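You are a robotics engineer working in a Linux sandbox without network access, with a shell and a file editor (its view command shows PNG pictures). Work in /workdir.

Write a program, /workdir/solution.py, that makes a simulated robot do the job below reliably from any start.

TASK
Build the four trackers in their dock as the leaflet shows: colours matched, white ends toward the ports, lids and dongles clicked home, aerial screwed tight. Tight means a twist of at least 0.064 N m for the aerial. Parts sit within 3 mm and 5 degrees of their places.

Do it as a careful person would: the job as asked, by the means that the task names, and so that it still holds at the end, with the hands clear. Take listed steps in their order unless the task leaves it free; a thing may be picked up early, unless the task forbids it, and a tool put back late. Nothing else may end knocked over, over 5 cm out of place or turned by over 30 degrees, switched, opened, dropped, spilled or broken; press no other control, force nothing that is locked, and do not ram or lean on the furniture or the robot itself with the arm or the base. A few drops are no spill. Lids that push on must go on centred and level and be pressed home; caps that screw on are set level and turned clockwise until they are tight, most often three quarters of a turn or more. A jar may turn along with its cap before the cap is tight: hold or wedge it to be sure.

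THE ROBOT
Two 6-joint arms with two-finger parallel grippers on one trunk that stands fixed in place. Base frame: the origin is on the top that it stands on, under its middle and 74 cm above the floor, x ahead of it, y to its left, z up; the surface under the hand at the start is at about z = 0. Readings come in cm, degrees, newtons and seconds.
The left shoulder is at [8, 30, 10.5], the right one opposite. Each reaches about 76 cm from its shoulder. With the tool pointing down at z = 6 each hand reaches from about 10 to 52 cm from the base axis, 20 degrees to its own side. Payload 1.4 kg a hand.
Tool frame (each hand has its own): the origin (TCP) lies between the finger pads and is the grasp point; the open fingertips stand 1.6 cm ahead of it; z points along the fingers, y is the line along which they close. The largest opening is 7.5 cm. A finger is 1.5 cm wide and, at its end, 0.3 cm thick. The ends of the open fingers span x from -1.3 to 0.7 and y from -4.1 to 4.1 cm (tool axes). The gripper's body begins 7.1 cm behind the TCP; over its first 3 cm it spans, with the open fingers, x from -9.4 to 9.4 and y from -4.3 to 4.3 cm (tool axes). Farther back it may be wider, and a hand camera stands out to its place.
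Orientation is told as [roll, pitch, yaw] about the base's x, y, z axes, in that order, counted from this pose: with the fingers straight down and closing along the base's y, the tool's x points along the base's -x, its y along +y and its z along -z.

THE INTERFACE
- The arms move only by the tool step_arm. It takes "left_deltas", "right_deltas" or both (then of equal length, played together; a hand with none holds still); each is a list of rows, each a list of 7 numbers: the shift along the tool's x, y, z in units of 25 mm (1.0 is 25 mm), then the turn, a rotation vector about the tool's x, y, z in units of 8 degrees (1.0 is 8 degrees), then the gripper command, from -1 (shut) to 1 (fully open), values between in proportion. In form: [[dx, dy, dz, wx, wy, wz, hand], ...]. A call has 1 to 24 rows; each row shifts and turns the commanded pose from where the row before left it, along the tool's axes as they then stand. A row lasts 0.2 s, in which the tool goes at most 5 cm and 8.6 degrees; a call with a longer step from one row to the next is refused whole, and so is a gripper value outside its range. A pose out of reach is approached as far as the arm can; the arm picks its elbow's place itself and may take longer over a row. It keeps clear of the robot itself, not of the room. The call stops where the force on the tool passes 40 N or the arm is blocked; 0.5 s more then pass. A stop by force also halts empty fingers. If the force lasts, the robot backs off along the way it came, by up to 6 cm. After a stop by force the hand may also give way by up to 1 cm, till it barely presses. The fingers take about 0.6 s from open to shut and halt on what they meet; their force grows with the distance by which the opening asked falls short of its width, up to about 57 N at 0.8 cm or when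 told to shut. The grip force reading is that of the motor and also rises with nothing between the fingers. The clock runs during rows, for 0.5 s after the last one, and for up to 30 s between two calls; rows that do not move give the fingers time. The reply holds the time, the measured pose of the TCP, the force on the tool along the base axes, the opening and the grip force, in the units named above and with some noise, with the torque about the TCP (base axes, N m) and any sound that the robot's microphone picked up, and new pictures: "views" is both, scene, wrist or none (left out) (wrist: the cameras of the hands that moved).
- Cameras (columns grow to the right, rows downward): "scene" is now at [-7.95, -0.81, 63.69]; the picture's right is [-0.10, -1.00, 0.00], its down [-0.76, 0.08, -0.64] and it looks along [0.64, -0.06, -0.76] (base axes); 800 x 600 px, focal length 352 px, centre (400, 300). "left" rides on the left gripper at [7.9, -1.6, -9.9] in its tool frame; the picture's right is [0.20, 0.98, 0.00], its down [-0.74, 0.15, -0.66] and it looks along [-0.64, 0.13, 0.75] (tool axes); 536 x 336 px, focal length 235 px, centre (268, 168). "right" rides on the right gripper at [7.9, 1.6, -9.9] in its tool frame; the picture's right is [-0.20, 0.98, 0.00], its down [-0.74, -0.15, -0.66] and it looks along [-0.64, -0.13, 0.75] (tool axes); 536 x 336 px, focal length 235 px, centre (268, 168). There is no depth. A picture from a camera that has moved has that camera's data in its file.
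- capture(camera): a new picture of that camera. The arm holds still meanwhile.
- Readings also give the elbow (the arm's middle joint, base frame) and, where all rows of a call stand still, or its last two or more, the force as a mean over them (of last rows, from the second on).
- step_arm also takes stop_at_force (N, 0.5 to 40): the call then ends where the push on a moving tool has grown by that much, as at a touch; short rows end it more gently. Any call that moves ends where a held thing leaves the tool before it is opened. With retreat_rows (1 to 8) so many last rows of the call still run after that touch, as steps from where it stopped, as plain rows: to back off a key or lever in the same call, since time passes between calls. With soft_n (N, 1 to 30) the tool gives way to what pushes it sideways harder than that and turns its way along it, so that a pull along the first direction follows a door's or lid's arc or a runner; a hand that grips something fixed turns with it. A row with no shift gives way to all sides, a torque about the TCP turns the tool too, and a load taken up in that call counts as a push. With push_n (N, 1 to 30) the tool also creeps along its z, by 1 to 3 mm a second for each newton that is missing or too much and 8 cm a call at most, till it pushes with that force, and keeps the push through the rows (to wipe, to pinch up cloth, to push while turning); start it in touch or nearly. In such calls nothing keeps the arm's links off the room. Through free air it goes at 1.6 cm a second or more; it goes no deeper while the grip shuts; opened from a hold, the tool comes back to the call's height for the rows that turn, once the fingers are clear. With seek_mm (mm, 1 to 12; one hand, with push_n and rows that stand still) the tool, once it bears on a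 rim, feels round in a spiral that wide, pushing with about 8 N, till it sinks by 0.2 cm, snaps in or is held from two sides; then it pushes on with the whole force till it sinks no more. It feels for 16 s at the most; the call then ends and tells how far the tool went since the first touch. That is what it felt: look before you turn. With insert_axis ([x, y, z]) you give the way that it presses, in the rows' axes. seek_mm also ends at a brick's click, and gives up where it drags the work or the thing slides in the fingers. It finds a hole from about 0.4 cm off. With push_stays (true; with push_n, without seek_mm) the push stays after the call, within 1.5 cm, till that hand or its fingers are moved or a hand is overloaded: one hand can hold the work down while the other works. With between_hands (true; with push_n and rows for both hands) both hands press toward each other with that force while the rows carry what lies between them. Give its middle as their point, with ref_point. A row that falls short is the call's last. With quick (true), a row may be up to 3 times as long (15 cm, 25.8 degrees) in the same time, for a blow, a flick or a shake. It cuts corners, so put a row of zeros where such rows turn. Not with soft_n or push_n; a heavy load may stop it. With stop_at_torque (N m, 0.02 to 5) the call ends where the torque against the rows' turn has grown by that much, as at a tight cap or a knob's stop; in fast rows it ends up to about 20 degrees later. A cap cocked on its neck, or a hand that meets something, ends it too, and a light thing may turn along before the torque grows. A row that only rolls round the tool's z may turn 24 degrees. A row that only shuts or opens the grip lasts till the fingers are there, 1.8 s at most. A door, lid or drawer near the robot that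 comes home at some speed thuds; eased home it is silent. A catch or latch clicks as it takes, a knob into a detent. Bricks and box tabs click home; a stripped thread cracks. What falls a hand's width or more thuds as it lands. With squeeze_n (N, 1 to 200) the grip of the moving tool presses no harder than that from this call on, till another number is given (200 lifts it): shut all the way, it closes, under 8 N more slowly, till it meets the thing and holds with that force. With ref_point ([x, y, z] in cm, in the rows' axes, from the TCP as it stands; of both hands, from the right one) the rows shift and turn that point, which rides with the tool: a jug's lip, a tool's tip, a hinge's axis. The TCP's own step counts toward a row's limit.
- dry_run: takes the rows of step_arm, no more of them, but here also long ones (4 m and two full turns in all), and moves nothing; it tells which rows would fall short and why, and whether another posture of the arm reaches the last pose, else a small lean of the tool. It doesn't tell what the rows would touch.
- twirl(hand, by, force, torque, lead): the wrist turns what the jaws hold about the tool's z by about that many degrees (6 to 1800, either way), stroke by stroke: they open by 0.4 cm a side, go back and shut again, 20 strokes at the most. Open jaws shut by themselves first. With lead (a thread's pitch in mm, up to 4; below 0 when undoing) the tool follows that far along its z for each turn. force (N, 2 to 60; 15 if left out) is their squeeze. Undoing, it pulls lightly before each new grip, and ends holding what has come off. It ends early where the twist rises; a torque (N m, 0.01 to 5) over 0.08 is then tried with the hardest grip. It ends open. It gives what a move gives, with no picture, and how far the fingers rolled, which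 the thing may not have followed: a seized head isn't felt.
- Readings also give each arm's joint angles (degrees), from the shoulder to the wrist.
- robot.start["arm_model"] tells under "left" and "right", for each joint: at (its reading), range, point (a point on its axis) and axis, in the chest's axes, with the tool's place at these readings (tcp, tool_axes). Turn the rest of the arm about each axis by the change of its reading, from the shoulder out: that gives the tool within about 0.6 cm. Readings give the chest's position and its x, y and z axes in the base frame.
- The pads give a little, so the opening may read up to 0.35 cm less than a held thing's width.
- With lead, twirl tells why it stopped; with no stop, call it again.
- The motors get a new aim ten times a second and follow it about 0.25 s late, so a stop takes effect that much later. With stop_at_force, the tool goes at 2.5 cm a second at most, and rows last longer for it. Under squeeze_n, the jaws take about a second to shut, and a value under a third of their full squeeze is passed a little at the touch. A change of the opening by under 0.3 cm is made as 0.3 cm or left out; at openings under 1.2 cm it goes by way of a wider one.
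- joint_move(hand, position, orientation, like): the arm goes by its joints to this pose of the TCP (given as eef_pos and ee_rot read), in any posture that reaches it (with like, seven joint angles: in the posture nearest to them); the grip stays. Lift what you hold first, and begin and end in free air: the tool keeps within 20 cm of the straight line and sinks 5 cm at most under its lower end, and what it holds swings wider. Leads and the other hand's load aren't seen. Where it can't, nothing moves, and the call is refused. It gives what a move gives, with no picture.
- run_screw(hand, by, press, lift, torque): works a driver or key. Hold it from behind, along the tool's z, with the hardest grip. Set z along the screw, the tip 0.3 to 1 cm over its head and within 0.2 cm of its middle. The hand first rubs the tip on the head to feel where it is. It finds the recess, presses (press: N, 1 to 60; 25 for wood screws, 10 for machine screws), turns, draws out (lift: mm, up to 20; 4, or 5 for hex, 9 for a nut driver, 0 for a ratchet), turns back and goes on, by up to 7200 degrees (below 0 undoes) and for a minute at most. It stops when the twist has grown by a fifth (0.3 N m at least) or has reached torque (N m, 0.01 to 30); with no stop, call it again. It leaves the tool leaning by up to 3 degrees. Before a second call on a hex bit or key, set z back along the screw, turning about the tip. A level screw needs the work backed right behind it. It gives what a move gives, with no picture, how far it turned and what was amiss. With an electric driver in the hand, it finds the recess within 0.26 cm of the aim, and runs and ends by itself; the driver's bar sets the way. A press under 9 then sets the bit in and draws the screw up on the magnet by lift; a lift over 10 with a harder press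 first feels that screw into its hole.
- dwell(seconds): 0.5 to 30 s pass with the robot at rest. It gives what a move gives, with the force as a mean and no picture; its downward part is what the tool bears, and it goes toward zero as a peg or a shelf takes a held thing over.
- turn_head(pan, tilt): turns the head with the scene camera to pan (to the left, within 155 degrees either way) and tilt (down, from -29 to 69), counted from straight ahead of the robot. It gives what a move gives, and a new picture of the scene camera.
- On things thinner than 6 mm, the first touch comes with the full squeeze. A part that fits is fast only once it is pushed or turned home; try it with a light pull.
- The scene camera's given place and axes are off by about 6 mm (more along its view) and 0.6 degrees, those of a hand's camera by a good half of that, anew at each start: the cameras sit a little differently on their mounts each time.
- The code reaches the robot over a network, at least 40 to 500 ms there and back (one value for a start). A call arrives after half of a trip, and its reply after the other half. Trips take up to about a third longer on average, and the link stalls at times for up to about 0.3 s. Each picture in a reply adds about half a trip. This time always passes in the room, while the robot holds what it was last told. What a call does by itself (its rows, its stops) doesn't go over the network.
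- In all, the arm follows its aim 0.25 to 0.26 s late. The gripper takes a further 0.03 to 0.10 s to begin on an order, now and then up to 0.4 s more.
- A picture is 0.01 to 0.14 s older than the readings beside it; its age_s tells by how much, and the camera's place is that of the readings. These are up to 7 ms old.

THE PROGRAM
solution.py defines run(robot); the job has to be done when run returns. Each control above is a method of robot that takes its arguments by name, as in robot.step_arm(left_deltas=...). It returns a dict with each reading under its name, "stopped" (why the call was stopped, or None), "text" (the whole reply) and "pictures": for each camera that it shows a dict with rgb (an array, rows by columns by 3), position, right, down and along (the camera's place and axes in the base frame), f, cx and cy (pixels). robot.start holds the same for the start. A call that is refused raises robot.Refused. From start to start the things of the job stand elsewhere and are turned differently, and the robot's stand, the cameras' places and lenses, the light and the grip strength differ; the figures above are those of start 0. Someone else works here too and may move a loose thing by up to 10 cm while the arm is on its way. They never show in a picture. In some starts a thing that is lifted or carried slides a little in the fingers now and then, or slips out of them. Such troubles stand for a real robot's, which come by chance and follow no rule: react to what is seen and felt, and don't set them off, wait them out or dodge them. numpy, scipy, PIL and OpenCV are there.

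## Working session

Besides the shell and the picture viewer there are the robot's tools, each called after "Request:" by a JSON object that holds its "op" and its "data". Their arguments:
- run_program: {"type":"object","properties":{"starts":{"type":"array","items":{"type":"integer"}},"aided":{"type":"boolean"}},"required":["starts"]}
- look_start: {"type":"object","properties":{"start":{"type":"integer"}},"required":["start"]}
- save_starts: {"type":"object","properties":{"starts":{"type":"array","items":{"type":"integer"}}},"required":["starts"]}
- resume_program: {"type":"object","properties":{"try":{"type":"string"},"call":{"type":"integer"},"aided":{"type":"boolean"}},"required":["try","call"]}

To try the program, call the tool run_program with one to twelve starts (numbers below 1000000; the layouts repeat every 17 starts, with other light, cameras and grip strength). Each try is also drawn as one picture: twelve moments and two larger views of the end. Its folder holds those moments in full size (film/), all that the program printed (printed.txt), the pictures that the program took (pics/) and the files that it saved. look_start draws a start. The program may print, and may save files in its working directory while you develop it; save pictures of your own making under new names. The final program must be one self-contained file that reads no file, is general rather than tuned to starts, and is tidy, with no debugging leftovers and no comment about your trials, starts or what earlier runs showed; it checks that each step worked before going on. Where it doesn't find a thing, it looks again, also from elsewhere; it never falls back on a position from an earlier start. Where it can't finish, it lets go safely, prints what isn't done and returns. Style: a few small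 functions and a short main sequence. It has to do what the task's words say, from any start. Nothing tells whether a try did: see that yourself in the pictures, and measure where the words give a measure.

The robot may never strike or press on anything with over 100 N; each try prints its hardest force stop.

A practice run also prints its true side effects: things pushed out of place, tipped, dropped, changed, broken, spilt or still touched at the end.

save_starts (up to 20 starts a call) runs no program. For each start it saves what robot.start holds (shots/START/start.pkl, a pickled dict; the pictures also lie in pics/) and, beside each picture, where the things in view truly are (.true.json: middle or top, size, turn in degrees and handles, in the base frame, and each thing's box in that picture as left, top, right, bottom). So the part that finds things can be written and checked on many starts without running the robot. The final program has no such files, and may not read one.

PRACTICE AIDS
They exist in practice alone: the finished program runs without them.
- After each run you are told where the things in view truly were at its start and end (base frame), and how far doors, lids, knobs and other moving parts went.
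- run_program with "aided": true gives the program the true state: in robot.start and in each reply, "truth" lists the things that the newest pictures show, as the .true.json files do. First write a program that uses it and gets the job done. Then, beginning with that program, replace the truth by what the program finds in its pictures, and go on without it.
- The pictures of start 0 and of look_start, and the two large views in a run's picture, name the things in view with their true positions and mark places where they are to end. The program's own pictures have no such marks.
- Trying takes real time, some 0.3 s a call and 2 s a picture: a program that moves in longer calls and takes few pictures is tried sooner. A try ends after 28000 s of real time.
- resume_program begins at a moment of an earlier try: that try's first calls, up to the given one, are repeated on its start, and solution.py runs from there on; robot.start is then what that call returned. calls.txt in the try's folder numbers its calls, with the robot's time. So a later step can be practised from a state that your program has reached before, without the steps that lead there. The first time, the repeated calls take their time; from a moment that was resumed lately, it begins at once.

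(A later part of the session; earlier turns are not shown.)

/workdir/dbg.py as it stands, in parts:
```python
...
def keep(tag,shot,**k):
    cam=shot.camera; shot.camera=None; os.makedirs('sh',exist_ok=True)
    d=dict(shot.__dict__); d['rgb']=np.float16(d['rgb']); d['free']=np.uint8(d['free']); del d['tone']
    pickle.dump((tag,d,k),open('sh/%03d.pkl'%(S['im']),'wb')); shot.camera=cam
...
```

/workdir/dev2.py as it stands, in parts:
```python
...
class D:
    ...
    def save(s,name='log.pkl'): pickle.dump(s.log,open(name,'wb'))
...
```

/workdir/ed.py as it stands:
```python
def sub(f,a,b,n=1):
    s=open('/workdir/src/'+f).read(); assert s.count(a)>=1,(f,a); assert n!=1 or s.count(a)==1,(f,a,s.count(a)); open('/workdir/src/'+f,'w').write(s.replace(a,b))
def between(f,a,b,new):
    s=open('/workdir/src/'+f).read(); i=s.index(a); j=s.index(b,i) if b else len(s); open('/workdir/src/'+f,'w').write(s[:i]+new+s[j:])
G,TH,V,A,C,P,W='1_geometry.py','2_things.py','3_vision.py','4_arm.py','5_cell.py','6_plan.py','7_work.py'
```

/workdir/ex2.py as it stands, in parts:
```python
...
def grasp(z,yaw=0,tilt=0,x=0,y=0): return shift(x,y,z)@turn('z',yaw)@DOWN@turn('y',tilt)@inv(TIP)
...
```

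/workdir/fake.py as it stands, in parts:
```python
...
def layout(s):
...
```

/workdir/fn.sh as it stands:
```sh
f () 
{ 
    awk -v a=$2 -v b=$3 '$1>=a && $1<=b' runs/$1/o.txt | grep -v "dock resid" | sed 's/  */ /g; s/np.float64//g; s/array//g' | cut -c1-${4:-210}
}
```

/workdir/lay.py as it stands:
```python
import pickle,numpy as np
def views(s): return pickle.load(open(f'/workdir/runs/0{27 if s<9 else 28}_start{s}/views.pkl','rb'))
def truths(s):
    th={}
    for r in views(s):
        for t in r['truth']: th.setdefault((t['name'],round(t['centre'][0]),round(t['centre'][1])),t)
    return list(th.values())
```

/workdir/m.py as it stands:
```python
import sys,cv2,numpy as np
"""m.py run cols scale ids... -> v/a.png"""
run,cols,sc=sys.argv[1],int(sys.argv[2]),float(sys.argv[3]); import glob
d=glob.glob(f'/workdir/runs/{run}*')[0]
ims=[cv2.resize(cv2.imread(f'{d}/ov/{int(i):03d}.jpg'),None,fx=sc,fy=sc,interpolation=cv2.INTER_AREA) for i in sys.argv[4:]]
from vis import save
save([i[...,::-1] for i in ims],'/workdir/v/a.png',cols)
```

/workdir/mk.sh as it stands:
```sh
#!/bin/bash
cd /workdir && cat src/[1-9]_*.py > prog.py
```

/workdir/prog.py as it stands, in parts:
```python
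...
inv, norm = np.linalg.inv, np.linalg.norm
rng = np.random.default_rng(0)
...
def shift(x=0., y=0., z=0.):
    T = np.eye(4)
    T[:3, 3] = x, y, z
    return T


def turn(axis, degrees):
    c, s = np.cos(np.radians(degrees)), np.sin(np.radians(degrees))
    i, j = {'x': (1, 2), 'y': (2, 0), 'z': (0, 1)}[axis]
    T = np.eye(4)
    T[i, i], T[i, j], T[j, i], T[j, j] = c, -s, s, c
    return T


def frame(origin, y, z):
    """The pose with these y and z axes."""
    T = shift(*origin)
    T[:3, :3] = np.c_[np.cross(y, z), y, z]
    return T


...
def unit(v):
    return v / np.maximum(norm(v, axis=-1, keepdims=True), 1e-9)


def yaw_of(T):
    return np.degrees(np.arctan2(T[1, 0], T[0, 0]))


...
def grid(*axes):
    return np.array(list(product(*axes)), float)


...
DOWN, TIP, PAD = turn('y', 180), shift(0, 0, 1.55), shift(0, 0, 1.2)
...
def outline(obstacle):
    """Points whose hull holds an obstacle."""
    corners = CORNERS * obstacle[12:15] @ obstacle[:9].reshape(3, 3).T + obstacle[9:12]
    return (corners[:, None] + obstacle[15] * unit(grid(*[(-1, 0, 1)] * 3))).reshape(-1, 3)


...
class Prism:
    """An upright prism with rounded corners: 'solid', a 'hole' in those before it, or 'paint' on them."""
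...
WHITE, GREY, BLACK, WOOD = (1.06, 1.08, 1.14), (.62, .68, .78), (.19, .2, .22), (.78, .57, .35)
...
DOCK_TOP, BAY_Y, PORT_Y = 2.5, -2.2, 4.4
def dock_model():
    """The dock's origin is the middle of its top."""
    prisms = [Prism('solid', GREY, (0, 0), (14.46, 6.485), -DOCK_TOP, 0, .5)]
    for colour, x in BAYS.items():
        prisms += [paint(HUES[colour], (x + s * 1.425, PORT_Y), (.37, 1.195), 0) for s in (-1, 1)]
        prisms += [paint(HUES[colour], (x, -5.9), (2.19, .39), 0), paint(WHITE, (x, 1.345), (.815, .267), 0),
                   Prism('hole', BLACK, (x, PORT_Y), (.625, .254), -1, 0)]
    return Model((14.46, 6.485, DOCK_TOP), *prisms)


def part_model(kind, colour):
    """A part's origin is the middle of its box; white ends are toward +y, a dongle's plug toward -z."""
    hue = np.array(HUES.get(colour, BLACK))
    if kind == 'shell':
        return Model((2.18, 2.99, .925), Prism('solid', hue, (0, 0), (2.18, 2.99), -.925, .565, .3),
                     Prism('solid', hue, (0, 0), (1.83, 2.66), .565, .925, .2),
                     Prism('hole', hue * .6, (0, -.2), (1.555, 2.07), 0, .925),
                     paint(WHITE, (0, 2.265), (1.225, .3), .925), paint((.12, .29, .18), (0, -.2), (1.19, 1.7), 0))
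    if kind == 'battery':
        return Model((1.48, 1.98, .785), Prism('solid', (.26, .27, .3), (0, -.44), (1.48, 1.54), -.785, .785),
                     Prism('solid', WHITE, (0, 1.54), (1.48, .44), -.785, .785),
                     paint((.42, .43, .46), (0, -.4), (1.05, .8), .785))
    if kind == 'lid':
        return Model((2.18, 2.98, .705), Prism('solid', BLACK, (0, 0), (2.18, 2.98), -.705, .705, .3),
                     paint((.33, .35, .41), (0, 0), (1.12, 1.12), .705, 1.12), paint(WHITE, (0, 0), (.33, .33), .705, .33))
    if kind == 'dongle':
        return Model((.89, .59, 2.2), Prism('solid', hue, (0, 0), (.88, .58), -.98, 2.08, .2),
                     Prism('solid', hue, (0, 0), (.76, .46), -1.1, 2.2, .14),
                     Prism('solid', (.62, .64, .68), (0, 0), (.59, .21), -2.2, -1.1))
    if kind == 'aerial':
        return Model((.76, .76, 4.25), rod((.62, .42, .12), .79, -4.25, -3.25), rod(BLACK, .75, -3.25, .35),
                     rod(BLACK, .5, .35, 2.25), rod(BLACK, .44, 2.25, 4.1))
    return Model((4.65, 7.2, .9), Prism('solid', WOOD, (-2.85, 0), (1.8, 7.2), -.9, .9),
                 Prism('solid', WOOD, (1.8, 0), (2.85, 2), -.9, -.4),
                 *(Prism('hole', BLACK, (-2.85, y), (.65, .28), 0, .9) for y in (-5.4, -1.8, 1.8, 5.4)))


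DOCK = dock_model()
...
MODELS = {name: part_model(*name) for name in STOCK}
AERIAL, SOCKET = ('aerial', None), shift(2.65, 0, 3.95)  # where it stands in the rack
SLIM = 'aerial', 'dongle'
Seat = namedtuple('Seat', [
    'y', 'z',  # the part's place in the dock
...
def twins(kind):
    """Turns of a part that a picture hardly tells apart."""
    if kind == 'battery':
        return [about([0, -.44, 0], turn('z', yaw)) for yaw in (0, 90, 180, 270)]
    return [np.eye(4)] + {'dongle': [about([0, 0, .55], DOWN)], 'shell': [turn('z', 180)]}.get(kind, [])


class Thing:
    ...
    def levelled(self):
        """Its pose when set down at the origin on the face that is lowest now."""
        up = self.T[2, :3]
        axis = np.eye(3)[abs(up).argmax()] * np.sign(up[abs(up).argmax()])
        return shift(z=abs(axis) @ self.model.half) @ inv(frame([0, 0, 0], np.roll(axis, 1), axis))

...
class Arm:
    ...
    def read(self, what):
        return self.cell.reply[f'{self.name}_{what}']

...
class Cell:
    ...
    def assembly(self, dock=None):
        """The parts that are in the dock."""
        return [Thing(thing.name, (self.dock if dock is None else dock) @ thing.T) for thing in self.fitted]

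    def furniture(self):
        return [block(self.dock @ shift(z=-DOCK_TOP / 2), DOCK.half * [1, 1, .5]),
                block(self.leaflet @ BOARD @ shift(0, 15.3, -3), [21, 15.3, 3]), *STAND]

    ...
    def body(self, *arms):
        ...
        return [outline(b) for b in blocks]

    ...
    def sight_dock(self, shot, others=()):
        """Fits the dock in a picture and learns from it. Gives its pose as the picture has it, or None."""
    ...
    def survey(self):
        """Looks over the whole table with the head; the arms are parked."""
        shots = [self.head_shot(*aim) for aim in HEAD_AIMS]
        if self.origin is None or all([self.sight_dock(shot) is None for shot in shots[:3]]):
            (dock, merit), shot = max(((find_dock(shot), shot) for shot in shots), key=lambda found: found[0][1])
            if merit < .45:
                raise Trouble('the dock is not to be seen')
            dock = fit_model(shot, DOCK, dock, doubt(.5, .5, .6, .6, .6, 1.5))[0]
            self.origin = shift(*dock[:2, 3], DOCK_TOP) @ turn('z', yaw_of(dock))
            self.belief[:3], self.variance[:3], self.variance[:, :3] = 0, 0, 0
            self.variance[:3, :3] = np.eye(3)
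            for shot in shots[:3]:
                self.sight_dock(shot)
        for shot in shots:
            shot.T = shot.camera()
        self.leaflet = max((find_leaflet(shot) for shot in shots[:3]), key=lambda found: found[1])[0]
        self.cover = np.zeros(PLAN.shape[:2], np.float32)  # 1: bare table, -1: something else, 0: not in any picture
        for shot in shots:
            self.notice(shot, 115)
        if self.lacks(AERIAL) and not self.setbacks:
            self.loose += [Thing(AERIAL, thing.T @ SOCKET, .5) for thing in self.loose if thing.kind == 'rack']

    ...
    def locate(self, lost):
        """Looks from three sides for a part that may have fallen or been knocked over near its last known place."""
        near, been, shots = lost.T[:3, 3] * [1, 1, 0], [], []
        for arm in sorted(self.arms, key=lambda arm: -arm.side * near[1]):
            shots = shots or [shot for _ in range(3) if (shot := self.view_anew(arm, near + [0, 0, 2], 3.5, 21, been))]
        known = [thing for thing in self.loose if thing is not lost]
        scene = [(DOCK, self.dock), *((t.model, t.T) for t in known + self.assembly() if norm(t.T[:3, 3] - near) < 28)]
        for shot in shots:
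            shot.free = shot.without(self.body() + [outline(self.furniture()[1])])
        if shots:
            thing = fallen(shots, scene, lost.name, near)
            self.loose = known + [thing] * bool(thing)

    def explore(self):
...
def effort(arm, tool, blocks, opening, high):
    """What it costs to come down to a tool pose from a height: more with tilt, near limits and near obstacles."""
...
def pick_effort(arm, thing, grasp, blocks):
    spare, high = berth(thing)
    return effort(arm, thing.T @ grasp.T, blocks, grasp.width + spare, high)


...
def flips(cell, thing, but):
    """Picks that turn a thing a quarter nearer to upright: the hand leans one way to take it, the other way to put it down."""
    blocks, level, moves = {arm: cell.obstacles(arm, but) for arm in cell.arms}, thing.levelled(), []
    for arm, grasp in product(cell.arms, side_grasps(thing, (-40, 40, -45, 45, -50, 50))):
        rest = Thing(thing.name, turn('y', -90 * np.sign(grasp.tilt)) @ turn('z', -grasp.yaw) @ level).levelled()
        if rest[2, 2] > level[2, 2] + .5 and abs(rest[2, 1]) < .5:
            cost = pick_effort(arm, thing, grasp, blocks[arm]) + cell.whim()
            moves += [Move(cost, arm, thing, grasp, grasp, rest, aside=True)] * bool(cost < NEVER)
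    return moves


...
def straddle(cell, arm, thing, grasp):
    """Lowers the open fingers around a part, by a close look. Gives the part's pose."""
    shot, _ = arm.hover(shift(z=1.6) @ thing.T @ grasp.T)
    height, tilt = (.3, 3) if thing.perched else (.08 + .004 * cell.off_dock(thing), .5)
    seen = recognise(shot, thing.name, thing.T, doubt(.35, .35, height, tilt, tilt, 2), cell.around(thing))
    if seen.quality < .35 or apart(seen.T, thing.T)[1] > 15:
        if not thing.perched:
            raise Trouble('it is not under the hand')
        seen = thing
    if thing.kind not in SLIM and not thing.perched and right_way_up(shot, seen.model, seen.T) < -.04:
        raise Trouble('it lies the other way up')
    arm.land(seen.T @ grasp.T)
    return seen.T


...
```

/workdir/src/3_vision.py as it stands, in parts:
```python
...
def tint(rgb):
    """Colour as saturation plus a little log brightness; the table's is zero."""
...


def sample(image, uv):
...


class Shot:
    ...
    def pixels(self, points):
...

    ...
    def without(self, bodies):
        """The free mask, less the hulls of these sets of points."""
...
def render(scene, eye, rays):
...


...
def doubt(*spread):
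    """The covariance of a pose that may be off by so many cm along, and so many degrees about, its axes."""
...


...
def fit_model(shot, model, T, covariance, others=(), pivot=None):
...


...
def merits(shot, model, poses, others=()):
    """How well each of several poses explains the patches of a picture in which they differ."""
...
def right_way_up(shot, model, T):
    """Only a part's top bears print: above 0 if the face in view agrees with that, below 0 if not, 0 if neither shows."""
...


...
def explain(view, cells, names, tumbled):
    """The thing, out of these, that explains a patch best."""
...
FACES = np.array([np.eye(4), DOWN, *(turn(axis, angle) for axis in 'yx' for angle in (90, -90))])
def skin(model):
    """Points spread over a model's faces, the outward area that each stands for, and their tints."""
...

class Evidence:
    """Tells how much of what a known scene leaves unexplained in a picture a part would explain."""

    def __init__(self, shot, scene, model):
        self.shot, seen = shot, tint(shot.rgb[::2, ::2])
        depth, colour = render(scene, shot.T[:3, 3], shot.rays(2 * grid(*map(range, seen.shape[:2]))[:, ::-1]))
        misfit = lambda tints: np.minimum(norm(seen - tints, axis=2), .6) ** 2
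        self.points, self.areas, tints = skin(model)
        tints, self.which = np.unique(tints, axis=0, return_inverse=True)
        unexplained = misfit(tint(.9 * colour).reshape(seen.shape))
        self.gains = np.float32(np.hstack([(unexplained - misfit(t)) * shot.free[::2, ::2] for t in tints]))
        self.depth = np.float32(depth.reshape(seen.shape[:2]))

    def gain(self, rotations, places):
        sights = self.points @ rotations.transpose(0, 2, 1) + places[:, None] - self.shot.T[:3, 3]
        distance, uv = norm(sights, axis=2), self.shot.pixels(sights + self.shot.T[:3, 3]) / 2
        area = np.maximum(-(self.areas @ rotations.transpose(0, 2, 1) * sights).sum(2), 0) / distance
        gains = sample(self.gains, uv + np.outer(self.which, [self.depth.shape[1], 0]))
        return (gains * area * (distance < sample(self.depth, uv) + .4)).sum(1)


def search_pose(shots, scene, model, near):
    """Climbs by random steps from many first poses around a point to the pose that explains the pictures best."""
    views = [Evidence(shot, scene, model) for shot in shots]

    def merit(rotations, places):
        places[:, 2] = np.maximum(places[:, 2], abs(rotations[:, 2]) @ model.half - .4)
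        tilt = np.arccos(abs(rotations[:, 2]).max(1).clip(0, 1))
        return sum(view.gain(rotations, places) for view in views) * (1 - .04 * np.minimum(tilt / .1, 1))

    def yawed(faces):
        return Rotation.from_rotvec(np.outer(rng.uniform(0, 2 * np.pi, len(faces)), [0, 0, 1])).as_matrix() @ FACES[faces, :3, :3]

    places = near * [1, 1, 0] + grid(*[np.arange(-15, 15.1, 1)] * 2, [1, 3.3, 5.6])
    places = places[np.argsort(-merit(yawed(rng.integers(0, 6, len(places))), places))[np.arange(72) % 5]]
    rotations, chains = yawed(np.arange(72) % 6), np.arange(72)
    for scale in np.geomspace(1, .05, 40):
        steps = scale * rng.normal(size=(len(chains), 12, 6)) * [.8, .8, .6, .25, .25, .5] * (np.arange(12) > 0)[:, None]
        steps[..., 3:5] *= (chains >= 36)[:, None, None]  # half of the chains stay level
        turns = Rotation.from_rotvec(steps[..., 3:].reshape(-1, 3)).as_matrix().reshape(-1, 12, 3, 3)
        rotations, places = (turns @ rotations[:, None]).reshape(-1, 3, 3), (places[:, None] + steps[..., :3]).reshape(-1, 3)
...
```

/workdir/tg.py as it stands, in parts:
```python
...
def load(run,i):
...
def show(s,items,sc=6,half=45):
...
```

```bash
cd /workdir; . ./fn.sh; f 045_start221 1062 1103 150 | cut -c1-140; f 045_start222 599 640 130; python3 m.py 045_start222 3 .5 56 157 158 165 172 190
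```

```text
1064 3341 notice im285 gone [] new []
1065 3344 straddle q0.98 mm [2.2, 0.2, 0.2] deg [0.1, 0.1, -0.3] im286
1067 3347 straddle moved mm [2.2, 0.2, 0.2] deg [0.1, 0.1, -0.3] true-est [1.0, -1.2, 0.2] yaw -1/-1 tilt 0 landed mm [1.1, 0.3, 0.0] deg [-
1069 3350 took w 5.99 of 5.96 0.1
1070 3352 sight 0.98 mm [-0.7, 0.0, 0.2] deg [-0.1, 0.3, 0.1] true-est in dock [-0.4, 0.2, 1.0] tilt 1/1 im287 
1071 3355 sight 1.00 mm [-0.1, 0.0, 0.1] deg [-0.0, 0.2, 0.1] true-est in dock [-0.1, 0.3, 0.9] tilt 0/0 im288 
1072 3358 sight 1.00 mm [-0.0, -0.0, 0.0] deg [0.0, 0.0, 0.0] true-est in dock [0.3, 0.6, 1.0] tilt 1/0 im289 
1074 3369 feel_in True mm [-1.2, -0.6, 0.3] deg [0.0, 0.6, 0.2]
1075 3371 > step_arm None ['heard: snap'] {'right': [1.5, 0.9, 21.7]}
1076 3372 click True 1 mm [-2.3, 0.3, -0.1] deg [0.1, 0.7, 0.3]
1079 3376 INSPECT ('lid', None) ok agreed 1.00 mm [-0.8, -0.5, -0.6] deg [0.1, 0.5, 0.1] TRUE off [0.7, 0.6, -0.0] yaw 0 tilt 0 im290
1079 3376 === install ('lid', None) -10.5 real 1837s
1085 3394 survey 6 dock mm [0.7, -0.0, 0.0] deg [0.0, 0.0, 0.3] ydon:0.93 rdon:0.92 rac:0.80 gdon:0.79 bdon:0.75 lid:0.54
1085 3394 plan 0.6s left ('lid', None) [27. 52.9 0.7] q0.54 yaw 90 tilt -24 -24 cost 6.6 [-10.5 -2.2] 
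1086 3405 notice im291 gone [] new []
1086 3405 plan 0.7s left ('lid', None) [27. 52.9 0.7] q0.33 yaw 90 tilt -24 -24 cost 6.6 [-10.5 -2.2] 
1087 3407 notice im292 gone [(('lid', None), ([27., 53.]))] new []
1093 3425 survey 6 dock mm [0.7, -0.1, 0.0] deg [0.0, 0.0, 0.3] rdon:0.92 ydon:0.90 rac:0.80 gdon:0.78 bdon:0.76 lid:0.54
1093 3425 plan 0.3s left ('lid', None) [27. 52.9 0.7] q0.54 yaw 90 tilt -24 -24 cost 6.6 [-10.5 -2.2] 
1094 3437 notice im293 gone [] new []
1094 3437 plan 0.7s left ('lid', None) [27. 52.9 0.7] q0.32 yaw 90 tilt -24 -24 cost 6.6 [-10.5 -2.2] 
1095 3439 notice im294 gone [(('lid', None), ([27., 53.]))] new []
1101 3456 survey 6 dock mm [0.7, -0.0, 0.0] deg [0.0, 0.0, 0.3] rdon:0.95 ydon:0.91 gdon:0.80 rac:0.79 bdon:0.69 lid:0.52
1101 3456 plan 0.4s left ('lid', None) [27. 53. 0.7] q0.52 yaw 90 tilt -24 -24 cost 6.6 [-10.5 -2.2] 
1102 3468 notice im295 gone [] new []
1102 3468 plan 0.8s left ('lid', None) [27. 53. 0.7] q0.31 yaw 90 tilt -24 -24 cost 6.6 [-10.5 -2.2] 
1103 3470 notice im296 gone [(('lid', None), ([27., 53.]))] new []
1103 3470 !! approach it is never where it was seen
1103 3470 !! install it is never where it was seen
1103 3470 PRINT Trying again: it is never where it was seen.
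1103 3470 recover
 599 1757 FALLEN 4.5s ('lid', None) merit 1.63 perched [19.16 -5.79 3.49] up [-0.01 0.06 1. ] from [0. 0.] true-est [0.4, -4.1, 9.
 605 1777 survey 8 dock mm [0.8, -0.9, 0.0] deg [0.0, 0.0, 0.2] lid:0.98 lid:0.95 gdon:0.92 rac:0.86 ydon:0.83 rdon:0.80 bdon:0.77
 605 1777 === install ('lid', None) 3.5 real 938s
 605 1777 plan 0.5s right ('lid', None) [19.2 -5.8 3.5] q0.70 yaw 270 tilt 0 0 cost 1.6 ASIDE [24.5 3. ] up [-0. 0.1 1. ]->[0. 0. 
 606 1788 notice im160 gone [] new []
 607 1790 straddle q0.61 mm [-2.9, -1.6, 1.9] deg [-0.0, 0.2, 0.8] im161
 608 1792 straddle moved mm [-2.9, -1.6, 1.9] deg [-0.0, 0.2, 0.8] true-est [-2.7, -5.2, 7.2] yaw 170/169 tilt 0 landed mm [-0.4, 
 610 1794 took w 4.37 of 4.36 44.9
 610 1794 set down [24.5 3. 0.7]
 615 1802 plan 1.1s right ('lid', None) [24.5 3. 0.7] q1.00 yaw 270 tilt 0 0 cost 0.5 [ 3.5 -2.2] 
 616 1804 notice im162 gone [] new []
 617 1806 straddle q0.58 mm [0.9, -1.2, 0.1] deg [-0.0, -0.0, 0.1] im163
 619 1809 straddle moved mm [0.9, -1.2, 0.1] deg [-0.0, -0.0, 0.1] true-est [-5.9, -13.9, 16.4] yaw 150/150 tilt 0 landed mm [0.1,
 621 1812 took w 4.37 of 4.36 45.4
 622 1813 sight 0.22 LOW mm [0.0, 0.0, 0.0] deg [0.0, -0.0, 0.0] true-est in dock [-0.0, 13.6, 16.4] tilt 0/1 im164 
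 622 1813 !! sight it is not to be seen in the fingers
 622 1813 !! install it is not to be seen in the fingers
 622 1813 PRINT Trying again: it is not to be seen in the fingers.
 622 1813 recover
 623 1815 set down [27. 3. 0.7]
 633 1844 FALLEN 5.9s ('lid', None) merit 1.79 perched [27.55 1.65 2.4 ] up [0. 0. 1.] from [ 1. -1.] true-est [1.5, -0.5, 0.0] ya
 639 1866 survey 8 dock mm [0.8, -0.9, 0.0] deg [0.0, 0.0, 0.2] lid:0.98 lid:0.95 gdon:0.88 rac:0.84 ydon:0.83 bdon:0.74 rdon:0.71
 639 1866 === install ('lid', None) 3.5 real 999s
 639 1866 plan 0.4s right ('lid', None) [27.6 1.6 2.4] q0.70 yaw 90 tilt 0 0 cost 0.4 ASIDE [27. 3.] up [0. 0. 1.]->[0. 0. 1.]
 640 1878 notice im168 gone [] new []
```

View /workdir/v/a.png

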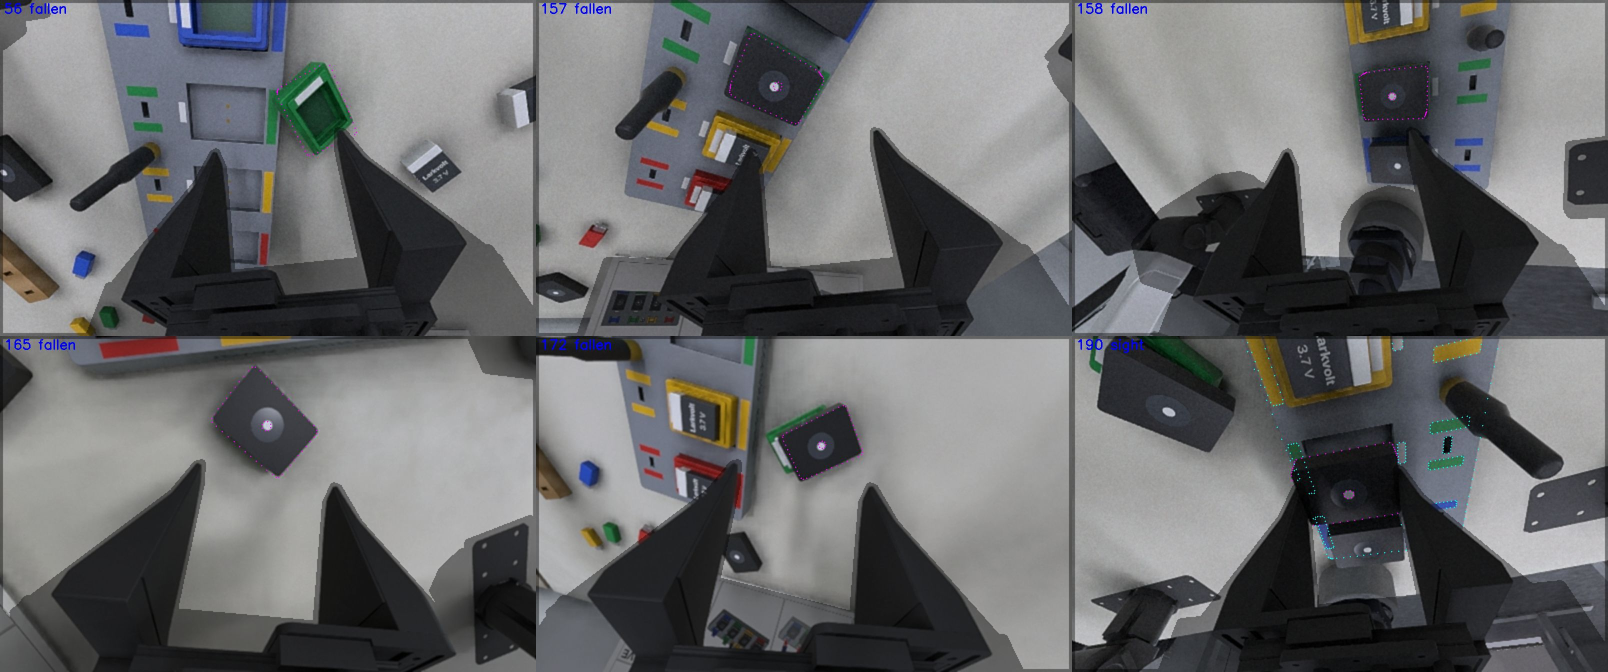

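```bash
cd /workdir; python3 -c "
from fake import *
print([(n[0],T[:2,3].round().tolist()) for n,T in layout(0)[2] if n[0] in('lid','rack')])"; grep survey runs/045_start221/o.txt | awk '{n=gsub(/lid:/,"lid:"); printf "%s:%d ",$1,n}'; echo; grep -E "gone \[\(" runs/045_start221/o.txt | sed 's/  */ /g;s/array//g' | cut -c1-200; grep -E "survey" runs/045_start221/o.txt | sed -n '1,3p' | sed 's/  */ /g'| cut -c1-260; python3 m.py 045_start221 2 .6 291 292
```

```text
[('lid', [26.0, -30.0]), ('lid', [60.0, -39.0]), ('lid', [49.0, -54.0]), ('lid', [15.0, -36.0]), ('rack', [34.0, -49.0])]
7:3 30:4 64:4 111:4 147:4 185:4 201:4 217:4 233:4 264:4 303:4 320:4 347:4 393:4 489:4 538:4 604:4 659:4 723:4 753:4 769:5 792:5 800:5 829:5 865:5 902:4 956:3 1007:1 1046:1 1085:1 1093:1 1101:1 1117:1 1136:1 1156:1 1183:1 1188:1 1193:1 1198:1 1203:1 1208:1 
 33 142 notice im2 gone [(('lid', None), ([27., 53.]))] new [(('lid', None), ([ 15., -36.]), np.float64(0.9))]
 141 566 notice im31 gone [(('shell', 'blue'), ([27., 0.]))] new []
 258 945 notice im62 gone [(('shell', 'blue'), ([24., 0.]))] new []
 683 2145 notice im174 gone [(('battery', None), ([30., 0.]))] new []
 698 2186 notice im182 gone [(('battery', None), ([29., 0.]))] new []
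 729 2299 notice im191 gone [(('battery', None), ([30., 0.]))] new []
 763 2409 notice im205 gone [(('battery', None), ([29., 0.]))] new []
 794 2525 notice im216 gone [(('battery', None), ([30., 0.]))] new []
 976 3074 notice im267 gone [(('lid', None), ([44., 54.]))] new []
1087 3407 notice im292 gone [(('lid', None), ([27., 53.]))] new []
1095 3439 notice im294 gone [(('lid', None), ([27., 53.]))] new []
1103 3470 notice im296 gone [(('lid', None), ([27., 53.]))] new []
 7 19 survey 17 dock mm [0.6, -0.1, 0.0] deg [0.0, 0.0, 0.3] bat:0.96 gshe:0.93 bat:0.91 bat:0.88 bat:0.87 yshe:0.86 bshe:0.81 lid:0.97 lid:0.97 lid:0.92 ydon:0.88 rdon:0.86 rac:0.83 rshe:0.83 gdon:0.78 bdon:0.77 aer:0.70
 30 119 survey 18 dock mm [0.4, -0.2, 0.0] deg [0.0, 0.0, 0.4] bat:0.94 gshe:0.92 bat:0.91 bat:0.87 bat:0.85 yshe:0.85 bshe:0.82 lid:0.98 lid:0.94 lid:0.94 rdon:0.92 ydon:0.89 rshe:0.83 rac:0.82 aer:0.74 gdon:0.73 bdon:0.72 lid:0.54
 64 224 survey 18 dock mm [0.3, -0.3, 0.0] deg [0.0, 0.0, 0.4] bat:0.95 bat:0.92 gshe:0.90 bat:0.88 bat:0.85 yshe:0.83 bshe:0.83 lid:0.96 lid:0.94 lid:0.93 lid:0.93 aer:0.68 ydon:0.88 rdon:0.88 rshe:0.81 rac:0.78 bdon:0.76 gdon:0.72
```

View /workdir/v/a.png

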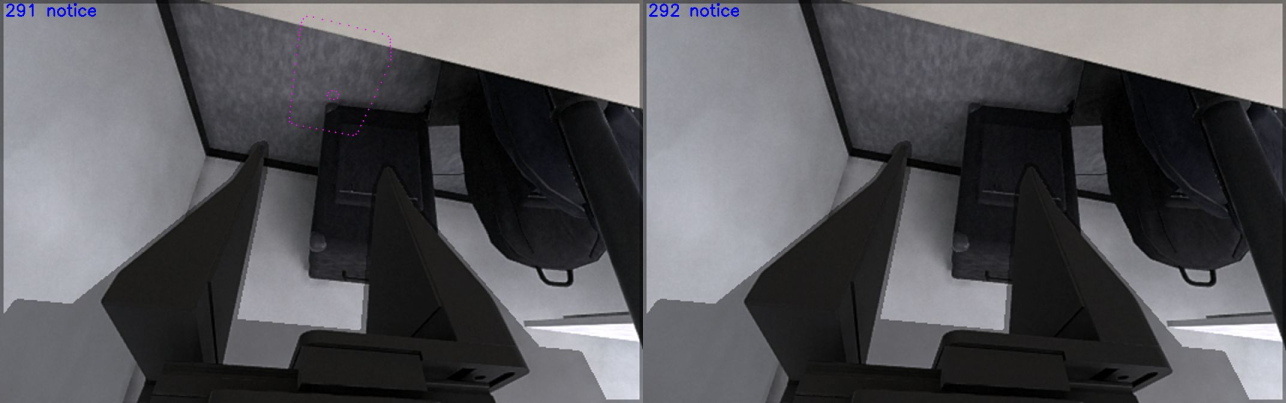

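```bash
cd /workdir; cat > e4.py <<'E'
from ed import *
sub(TH,"""                   Prism('hole', BLACK, (x, PORT_Y), (.625, .254), -1, 0)]""","""                   Prism('hole', BLACK, (x, PORT_Y), (.625, .254), -1, 0), Prism('hole', GREY, (x, BAY_Y), (2.25, 3.04), -.5, 0)]""")
sub(TH,"""-.705, .705, .3),
""","""-.705, .705, .3),
                     Prism('hole', BLACK, (0, 0), (1.9, 2.7), -.705, .4),
""")
sub(TH,"SLIM = 'aerial', 'dongle'\n","SLIM, PRINTED = ('aerial', 'dongle'), ('battery', 'lid')\n")
between(V,"class Evidence:",None,'''class Evidence:
    """Tells how much of what a known scene leaves unexplained in a picture a part would explain."""

    def __init__(self, shot, scene, tints):
        self.shot, seen = shot, tint(shot.rgb[::2, ::2])
        depth, colour = render(scene, shot.T[:3, 3], shot.rays(2 * grid(*map(range, seen.shape[:2]))[:, ::-1]))
        misfit = lambda tints: np.minimum(norm(seen - tints, axis=2), .6) ** 2
        unexplained = misfit(tint(.9 * colour).reshape(seen.shape))
        too_wide = cv2.morphologyEx(np.uint8(unexplained > .1), cv2.MORPH_OPEN, np.ones((55, 55)))  # the floor, for one
        tints, self.which = np.unique(tints, axis=0, return_inverse=True)
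        self.gains = np.float32(np.hstack([(unexplained - misfit(t)) * shot.free[::2, ::2] * (1 - too_wide) for t in tints]))
        self.depth = np.float32(depth.reshape(seen.shape[:2]))

    def gain(self, points, areas):
        sights, uv = points - self.shot.T[:3, 3], self.shot.pixels(points) / 2
        distance, inside = norm(sights, axis=2), abs(2 * uv[..., 0] / self.depth.shape[1] - 1) < 1
        area = np.maximum(-(areas * sights).sum(2), 0) / distance * inside * (distance < sample(self.depth, uv) + .5)
        return (sample(self.gains, uv + np.outer(self.which, [self.depth.shape[1], 0])) * area).sum(1)


def search_pose(shots, scene, model, near):
    """Climbs by random steps, from many poses resting on the scene around a point, to the one that explains the pictures best."""
    points, areas, tints = skin(model)
    views, rays = [Evidence(shot, scene, tints) for shot in shots], unit(grid(*[np.arange(-22, 22, .25)] * 2, [-1000]))
    relief = np.maximum(1000 + rays[:, 2] * render(scene, near + [0, 0, 1000], rays)[0], 0)
    relief = cv2.erode(np.float32(relief).reshape(176, 176).T, np.ones((3, 3)))

    def merit(rotations, places):
        turned = points @ rotations.transpose(0, 2, 1)
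        places[:, 2] = (sample(relief, 4 * (turned + (places - near + 22)[:, None])[..., :2]) - turned[..., 2]).max(1)
        gain = sum(view.gain(turned + places[:, None], areas @ rotations.transpose(0, 2, 1)) for view in views)
        return gain * (1 - .02 * np.minimum(np.arccos(abs(rotations[:, 2]).max(1).clip(0, 1)) / .1, 1))

    def yawed(faces):
        return Rotation.from_rotvec(np.outer(rng.uniform(0, 2 * np.pi, len(faces)), [0, 0, 1])).as_matrix() @ FACES[faces, :3, :3]

    places, chains = near + grid(*[np.arange(-15, 15.1, .5)] * 2, [0]), np.arange(120)
    places = places[np.argsort(-merit(yawed(rng.integers(0, 6, len(places))), places))[chains % 7]]
    rotations = yawed(chains % 6)
    for scale in np.geomspace(1, .04, 50):
        steps = scale * rng.normal(size=(len(chains), 12, 6)) * [.8, .8, 0, .3, .3, .5] * (np.arange(12) > 0)[:, None]
        steps[..., 3:5] *= (chains >= 36)[:, None, None]  # the first chains stay level
        turns = Rotation.from_rotvec(steps[..., 3:].reshape(-1, 3)).as_matrix().reshape(-1, 12, 3, 3)
        rotations, places = (turns @ rotations[:, None]).reshape(-1, 3, 3), (places[:, None] + steps[..., :3]).reshape(-1, 3)
        gains = merit(rotations, places).reshape(-1, 12)
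        kept = np.argsort(-gains.max(1))[:int(20 + 200 * scale)]
        best = 12 * kept + gains[kept].argmax(1)
        rotations, places, chains = rotations[best], places[best], chains[kept]
    return frame(places[0], *rotations[0].T[1:]), gains.max() / len(shots) / np.prod(model.half) ** (2 / 3)


def fallen(shots, scene, name, near):
    """The part of this name that lies somewhere around a point on the table, if the pictures show it."""
    model = MODELS[name]
    T, merit = search_pose(shots, scene, model, near)
    poses = [T @ twin for twin in twins(name[0])]
    T = poses[sum(merits(shot, model, poses, scene) for shot in shots).argmax()]
    if name[0] in PRINTED and sum(right_way_up(shot, model, T) for shot in shots) < 0:
        T = T @ DOWN
    if name == AERIAL and T[2, 2] < .7:
        T = frame(T[:3, 3], unit(np.cross([0, 0, 1], T[:3, 2])), T[:3, 2])
    thing, standing = Thing(name, T, .7), name[0] in SLIM and T[2, 2] > .98
    level = thing.levelled()
    lying = T @ inv(level)
    thing.perched = not standing and (lying[2, 2] < .99 or T[2, 3] > level[2, 3] + .4)
    if not thing.perched:
        thing.T = shift(*T[:2, 3], lying[2, 3] * standing) @ turn('z', yaw_of(lying)) @ level
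    agreed = max(fit_model(shot, model, thing.T, doubt(.3, .3, .2, 2, 2, 3), scene)[1] for shot in shots)
    return thing if merit > .2 and agreed > .5 else None

''')
sub(C,"""            shot.free = shot.without(self.body() + [outline(self.furniture()[1])])
        if shots:
""","""            shot.free = shot.without(self.body() + [outline(self.furniture()[1])])
            self.sight_dock(shot)
        scene = [(DOCK, self.dock), *((t.model, t.T) for t in known + self.assembly() if norm(t.T[:3, 3] - near) < 28)]
        if shots:
""")
sub(C,"""        scene = [(DOCK, self.dock), *((t.model, t.T) for t in known + self.assembly() if norm(t.T[:3, 3] - near) < 28)]
        for shot in shots:
            shot.free""","""        for shot in shots:
            shot.free""")
sub(W,"if thing.kind not in SLIM and not thing.perched and right_way_up","if thing.kind in PRINTED and not thing.perched and right_way_up")
sub(P,"(-40, 40, -45, 45, -50, 50)","(40, 45, 50)")
sub(P,"""    return effort(arm, thing.T @ grasp.T, blocks, grasp.width + spare, high)""","""    sunk = max(0, abs(thing.T[2, :3]) @ thing.model.half - thing.T[2, 3])  # then the table seems that much too low as well
    return effort(arm, shift(z=sunk) @ thing.T @ grasp.T, blocks, grasp.width + spare, high)""")
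E
python3 e4.py; ./mk.sh; cat > t9.py <<'E'
from tg import *
import glob,os,time
def events(pat):
    for d in sorted(glob.glob(f'runs/{pat}*')):
        run=d.split('/')[1]; ev={}
        for l in open(d+'/o.txt'):
            if 'FALLEN' in l: yield run,[int(w[2:]) for w in l.split() if w.startswith('im')]
def one(run,ids,ims=None):
    L=[load(run,i) for i in ids]; k=L[0][2]; shots=[x[1] for x in L]; name=k['name']
    scene=[(DOCK if n=='dock' else MODELS[n],T) for n,T in k['scene']]; keep={}
    sp=prog.search_pose
    def f(*a): keep['r']=sp(*a); return keep['r']
    prog.search_pose=f; t0=time.time(); r=prog.fallen(shots,scene,name,k['near']); prog.search_pose=sp; T=r.T if r else keep['r'][0]
    tr=min([t for t in k['truth'] if name[0] in t['name'] and 'holder' not in t['name'] and (not name[1] or name[1] in t['name'])],key=lambda t:norm(np.array(t['centre'])-T[:3,3]),default=None)
    tilt=np.degrees(np.arccos(T[2,2].clip(-1,1))); e=(np.array(tr['centre'])-T[:3,3])*10 if tr else np.zeros(3); tt=tr['tilt'] if tr else -1
    dy=(tr['yaw']-yaw_of(T)+180)%360-180 if tr and abs(tilt-90)>30 else 0
    if name[0]=='lid': dy=(dy+90)%180-90
    bad=r is None or norm(e[:2])>6 or abs(e[2])>3 or (tr and abs(tt-tilt)>8) or (abs(dy)>8 and name[0]!='aerial')
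    if bad or ALL: print(run[:3],run[-3:],ids[0],name[0][:4],'%.1fs m%.2f'%(time.time()-t0,keep['r'][1]),'NONE' if not r else 'P' if r.perched else 't',e.round().astype(int).tolist(),'tilt %d/%.0f dyaw %.0f'%(tt,tilt,dy),'BAD' if bad else '',flush=True)
    if ims is not None: ims+=[show(s,[(MODELS[name],T)],3,45) for s in shots]
    return bad
ALL=False
if __name__=='__main__':
    if len(sys.argv)>2:
        ims=[]; ALL=True
        for run,ids in events(sys.argv[1]):
            if str(ids[0]) in sys.argv[2:]: one(run,ids,ims)
        save(ims,'v/a.png',6)
    else:
        R=[one(*e) for e in events(sys.argv[1])]; print(sum(map(bool,R)),'bad of',len(R))
E
export OMP_NUM_THREADS=1; python3 t9.py 045_start221 > v/o1 2>&1 & python3 t9.py 045_start222; wait; cat v/o1
```

```text
045 222 56 shel 5.1s m1.67 NONE [0, -3, 9] tilt 25/5 dyaw 9 BAD
045 222 61 shel 4.9s m2.02 P [3, -1, 1] tilt 25/17 dyaw 4 BAD
045 222 165 lid 6.3s m1.67 NONE [-1, 0, 7] tilt 0/21 dyaw 1 BAD
045 222 172 lid 6.2s m2.22 NONE [-1, -2, 12] tilt 20/15 dyaw -4 BAD
045 222 311 lid 6.1s m2.21 NONE [-2, 7, 22] tilt 47/0 dyaw -1 BAD
045 222 324 lid 4.5s m1.00 NONE [147, -744, 12] tilt 42/38 dyaw -12 BAD
6 bad of 21
045 221 91 shel 5.2s m1.81 t [2, -2, 1] tilt 180/180 dyaw 179 BAD
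045 221 185 batt 6.9s m0.55 P [3, -3, -5] tilt 0/16 dyaw -2 BAD
045 221 257 lid 5.9s m2.12 t [-3, 0, 4] tilt 12/0 dyaw -0 BAD
045 221 280 lid 5.7s m0.81 NONE [-3, 3, 0] tilt 90/106 dyaw 0 BAD
045 221 297 lid 4.4s m1.19 NONE [95, -728, 32] tilt 0/16 dyaw 35 BAD
045 221 302 lid 4.4s m0.75 NONE [132, -777, 12] tilt 0/114 dyaw 0 BAD
045 221 307 lid 4.4s m1.67 NONE [224, -806, 27] tilt 0/20 dyaw 77 BAD
045 221 312 lid 4.3s m1.83 NONE [270, -1031, 16] tilt 0/47 dyaw -49 BAD
8 bad of 26
```

```bash
cd /workdir; export OMP_NUM_THREADS=1; python3 t9.py 045_start222 56 61 106 132
```

```text
045 222 56 shel 5.3s m1.67 NONE [0, -4, 11] tilt 25/0 dyaw 9 BAD
045 222 61 shel 4.8s m2.02 P [3, -1, 1] tilt 25/16 dyaw 4 BAD
045 222 106 batt 6.9s m1.76 P [1, -2, 2] tilt 14/8 dyaw 0 
045 222 132 batt 7.1s m1.65 P [0, -2, 1] tilt 15/14 dyaw -1 
```

View /workdir/v/a.png

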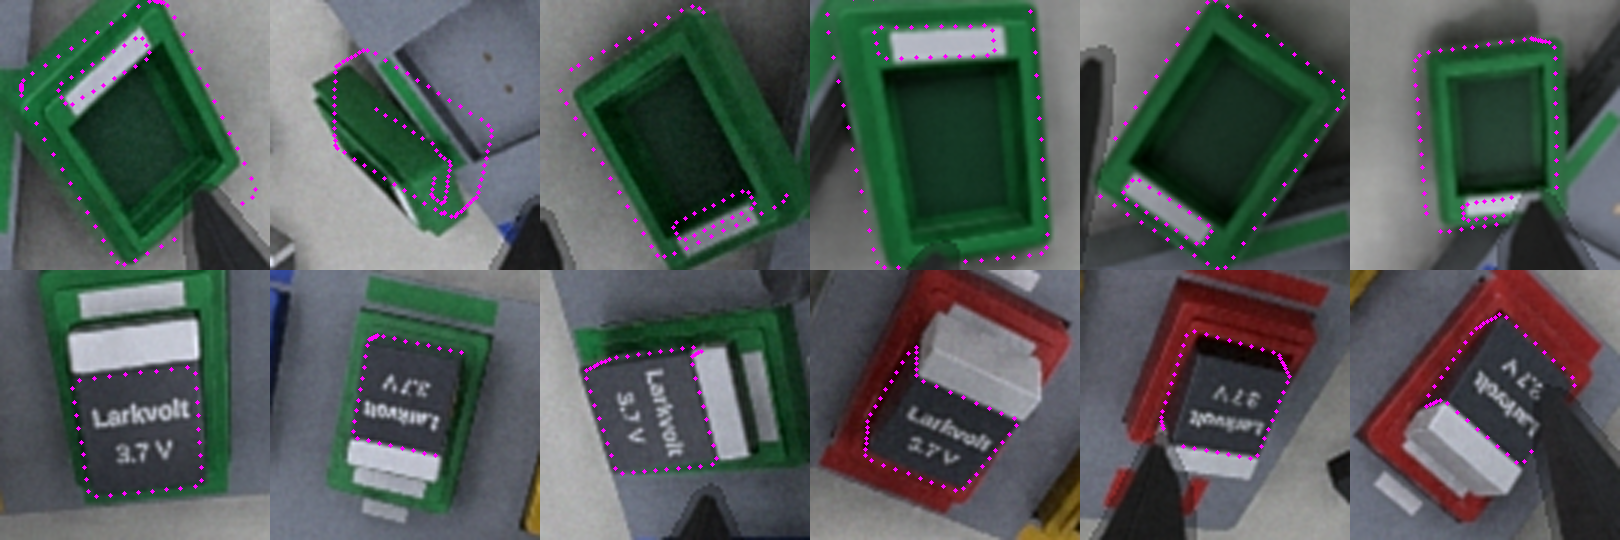

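```bash
cd /workdir; cat > e5.py <<'E'
from ed import *
between(V,"    def merit(rotations, places):\n        turned","    def yawed",'''    def merit(rotations, places):
        """A pose is lifted out of the scene; floating and leaning count against it, the more with nothing to lean on."""
        turned = points @ rotations.transpose(0, 2, 1)
        ground = sample(relief, 4 * (1.3 * turned + (places - near + 22)[:, None])[..., :2]).max(1) < .1
        rest = (sample(relief, 4 * (turned + (places - near + 22)[:, None])[..., :2]) - turned[..., 2]).max(1)
        places[:, 2] = np.maximum(places[:, 2], rest)
        gain = sum(view.gain(turned + places[:, None], areas @ rotations.transpose(0, 2, 1)) for view in views)
        lean = np.minimum(np.arccos(abs(rotations[:, 2]).max(1).clip(0, 1)) / .1, 1)
        return gain * (1 - (.01 + .15 * ground) * lean - .04 * np.minimum(places[:, 2] - rest, 2))

''')
sub(V,"* [.8, .8, 0, .3, .3, .5]","* [.8, .8, .8, .3, .3, .5]")
E
python3 e5.py; ./mk.sh; export OMP_NUM_THREADS=1; python3 t9.py 045_start221 > v/o1 2>&1 & python3 t9.py 045_start222; wait; cat v/o1
```

```text
045 222 56 shel 6.0s m1.64 NONE [0, -3, 7] tilt 25/0 dyaw 9 BAD
045 222 61 shel 6.5s m2.04 P [3, -1, 1] tilt 25/17 dyaw 4 BAD
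045 222 165 lid 6.3s m1.66 NONE [1, 3, 10] tilt 0/16 dyaw 1 BAD
045 222 172 lid 7.0s m2.12 NONE [-2, -2, 20] tilt 20/0 dyaw -7 BAD
045 222 311 lid 6.4s m2.21 NONE [-1, 7, 22] tilt 47/0 dyaw -1 BAD
045 222 324 lid 4.9s m0.91 NONE [145, -737, 8] tilt 42/90 dyaw 0 BAD
6 bad of 21
045 221 257 lid 6.4s m2.14 t [-3, 0, 4] tilt 12/0 dyaw 0 BAD
045 221 280 lid 6.2s m0.69 NONE [-3, 2, 0] tilt 90/106 dyaw 0 BAD
045 221 297 lid 4.6s m1.17 NONE [98, -724, 38] tilt 0/0 dyaw -34 BAD
045 221 302 lid 4.8s m0.64 NONE [134, -773, 12] tilt 0/116 dyaw 0 BAD
045 221 307 lid 4.7s m1.64 NONE [225, -809, 38] tilt 0/0 dyaw 77 BAD
045 221 312 lid 4.7s m1.62 NONE [255, -1018, 13] tilt 0/90 dyaw 0 BAD
6 bad of 26
```

```bash
cd /workdir; export OMP_NUM_THREADS=1; cat > t10.py <<'E'
from t9 import *
import re
src=open('prog.py').read()
def variant(*subs):
    s=src[src.index('class Evidence'):src.index('def fallen')]
    for a,b in subs: assert a in s,a; s=s.replace(a,b)
    exec(s,prog.__dict__)
import t9; t9.ALL=True
ev=[e for e in events('045_start222') if e[1][0] in (56,61)]+[e for e in events('045_start221') if e[1][0] in (280,257)]
for tag,subs in [('long',[('.04, 50)','.04, 150)')]),('noocc',[(' * (distance < sample(self.depth, uv) + .5)','')]),('free',[('np.maximum(places[:, 2], rest)','np.maximum(places[:, 2], .3)'),('- .04 * np.minimum(places[:, 2] - rest, 2)','')]),('cap',[('axis=2), .6) ** 2','axis=2), .4) ** 2')])][int(sys.argv[1])::2]:
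    variant(*subs); print(tag)
    for e in ev: one(*e)
E
python3 t10.py 0 > v/o1 2>&1 & python3 t10.py 1; wait; cat v/o1
```

```text
noocc
045 222 56 shel 6.3s m1.62 P [3, -1, 3] tilt 25/24 dyaw 2 
045 222 61 shel 6.2s m2.04 P [2, -1, 0] tilt 25/21 dyaw 1 
045 221 257 lid 6.8s m2.14 t [-3, 0, 4] tilt 12/0 dyaw 0 BAD
045 221 280 lid 7.8s m0.06 NONE [-26, -13, -14] tilt 0/180 dyaw 87 BAD
cap
045 222 56 shel 6.1s m0.66 P [2, -1, 2] tilt 25/23 dyaw 2 
045 222 61 shel 5.7s m0.88 P [2, -1, 0] tilt 25/20 dyaw 2 
045 221 257 lid 6.4s m1.14 t [-3, 0, 4] tilt 12/0 dyaw -0 BAD
045 221 280 lid 6.7s m0.37 t [1, -1, 0] tilt 90/90 dyaw 0 
long
045 222 56 shel 13.5s m1.67 NONE [0, -3, 8] tilt 25/5 dyaw 8 BAD
045 222 61 shel 12.4s m2.04 P [2, -1, 0] tilt 25/21 dyaw 1 
045 221 257 lid 14.0s m2.14 t [-3, 0, 4] tilt 12/0 dyaw -0 BAD
045 221 280 lid 13.3s m0.70 NONE [-3, 3, 0] tilt 90/106 dyaw 0 BAD
free
045 222 56 shel 5.4s m1.86 P [3, -1, 7] tilt 25/7 dyaw 8 BAD
045 222 61 shel 5.1s m2.04 P [3, -1, 3] tilt 25/19 dyaw 3 
045 221 257 lid 6.1s m2.18 P [-3, 1, 4] tilt 12/13 dyaw 0 BAD
045 221 280 lid 6.3s m0.71 NONE [-3, 3, 2] tilt 90/106 dyaw 0 BAD
```

```bash
cd /workdir; export OMP_NUM_THREADS=1; python3 - <<'E'
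from ed import *
sub(V,"axis=2), .6) ** 2","axis=2), .4) ** 2"); sub(V,"[chains % 7]]","[rng.integers(0, 40, len(chains))]]"); sub(V,"merit > .2 and","merit > .1 and")
E
./mk.sh; python3 t9.py 045_start221 > v/o1 2>&1 & python3 t9.py 045_start222; wait; cat v/o1;  python3 t9.py 045_start221 280 212 221 9
```

```text
045 222 165 lid 5.9s m1.03 NONE [1, 3, 10] tilt 0/15 dyaw 1 BAD
045 222 172 lid 5.8s m1.15 NONE [-2, -2, 20] tilt 20/0 dyaw -6 BAD
045 222 311 lid 6.3s m1.16 NONE [-1, 7, 22] tilt 47/0 dyaw -2 BAD
045 222 324 lid 4.9s m0.37 NONE [146, -748, 8] tilt 42/90 dyaw 0 BAD
4 bad of 21
045 221 91 shel 5.5s m0.67 t [2, -1, 1] tilt 180/180 dyaw 179 BAD
045 221 257 lid 6.4s m1.14 t [-2, 0, 4] tilt 12/0 dyaw 1 BAD
045 221 297 lid 4.7s m0.44 NONE [95, -715, 38] tilt 0/0 dyaw -4 BAD
045 221 302 lid 4.3s m0.28 NONE [140, -848, 38] tilt 0/0 dyaw -20 BAD
045 221 307 lid 4.4s m0.83 NONE [207, -967, 13] tilt 0/52 dyaw -5 BAD
045 221 312 lid 4.3s m0.63 NONE [263, -1018, 13] tilt 0/90 dyaw 0 BAD
6 bad of 26
045 221 9 aeri 4.5s m0.35 t [0, 0, 0] tilt -1/0 dyaw 0 
045 221 212 batt 6.6s m0.43 t [0, -2, 0] tilt 90/90 dyaw 0 
045 221 221 batt 6.7s m0.41 t [3, -1, 0] tilt 90/90 dyaw 0 
045 221 280 lid 6.2s m0.36 NONE [-3, 2, -1] tilt 90/103 dyaw 0 BAD
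```

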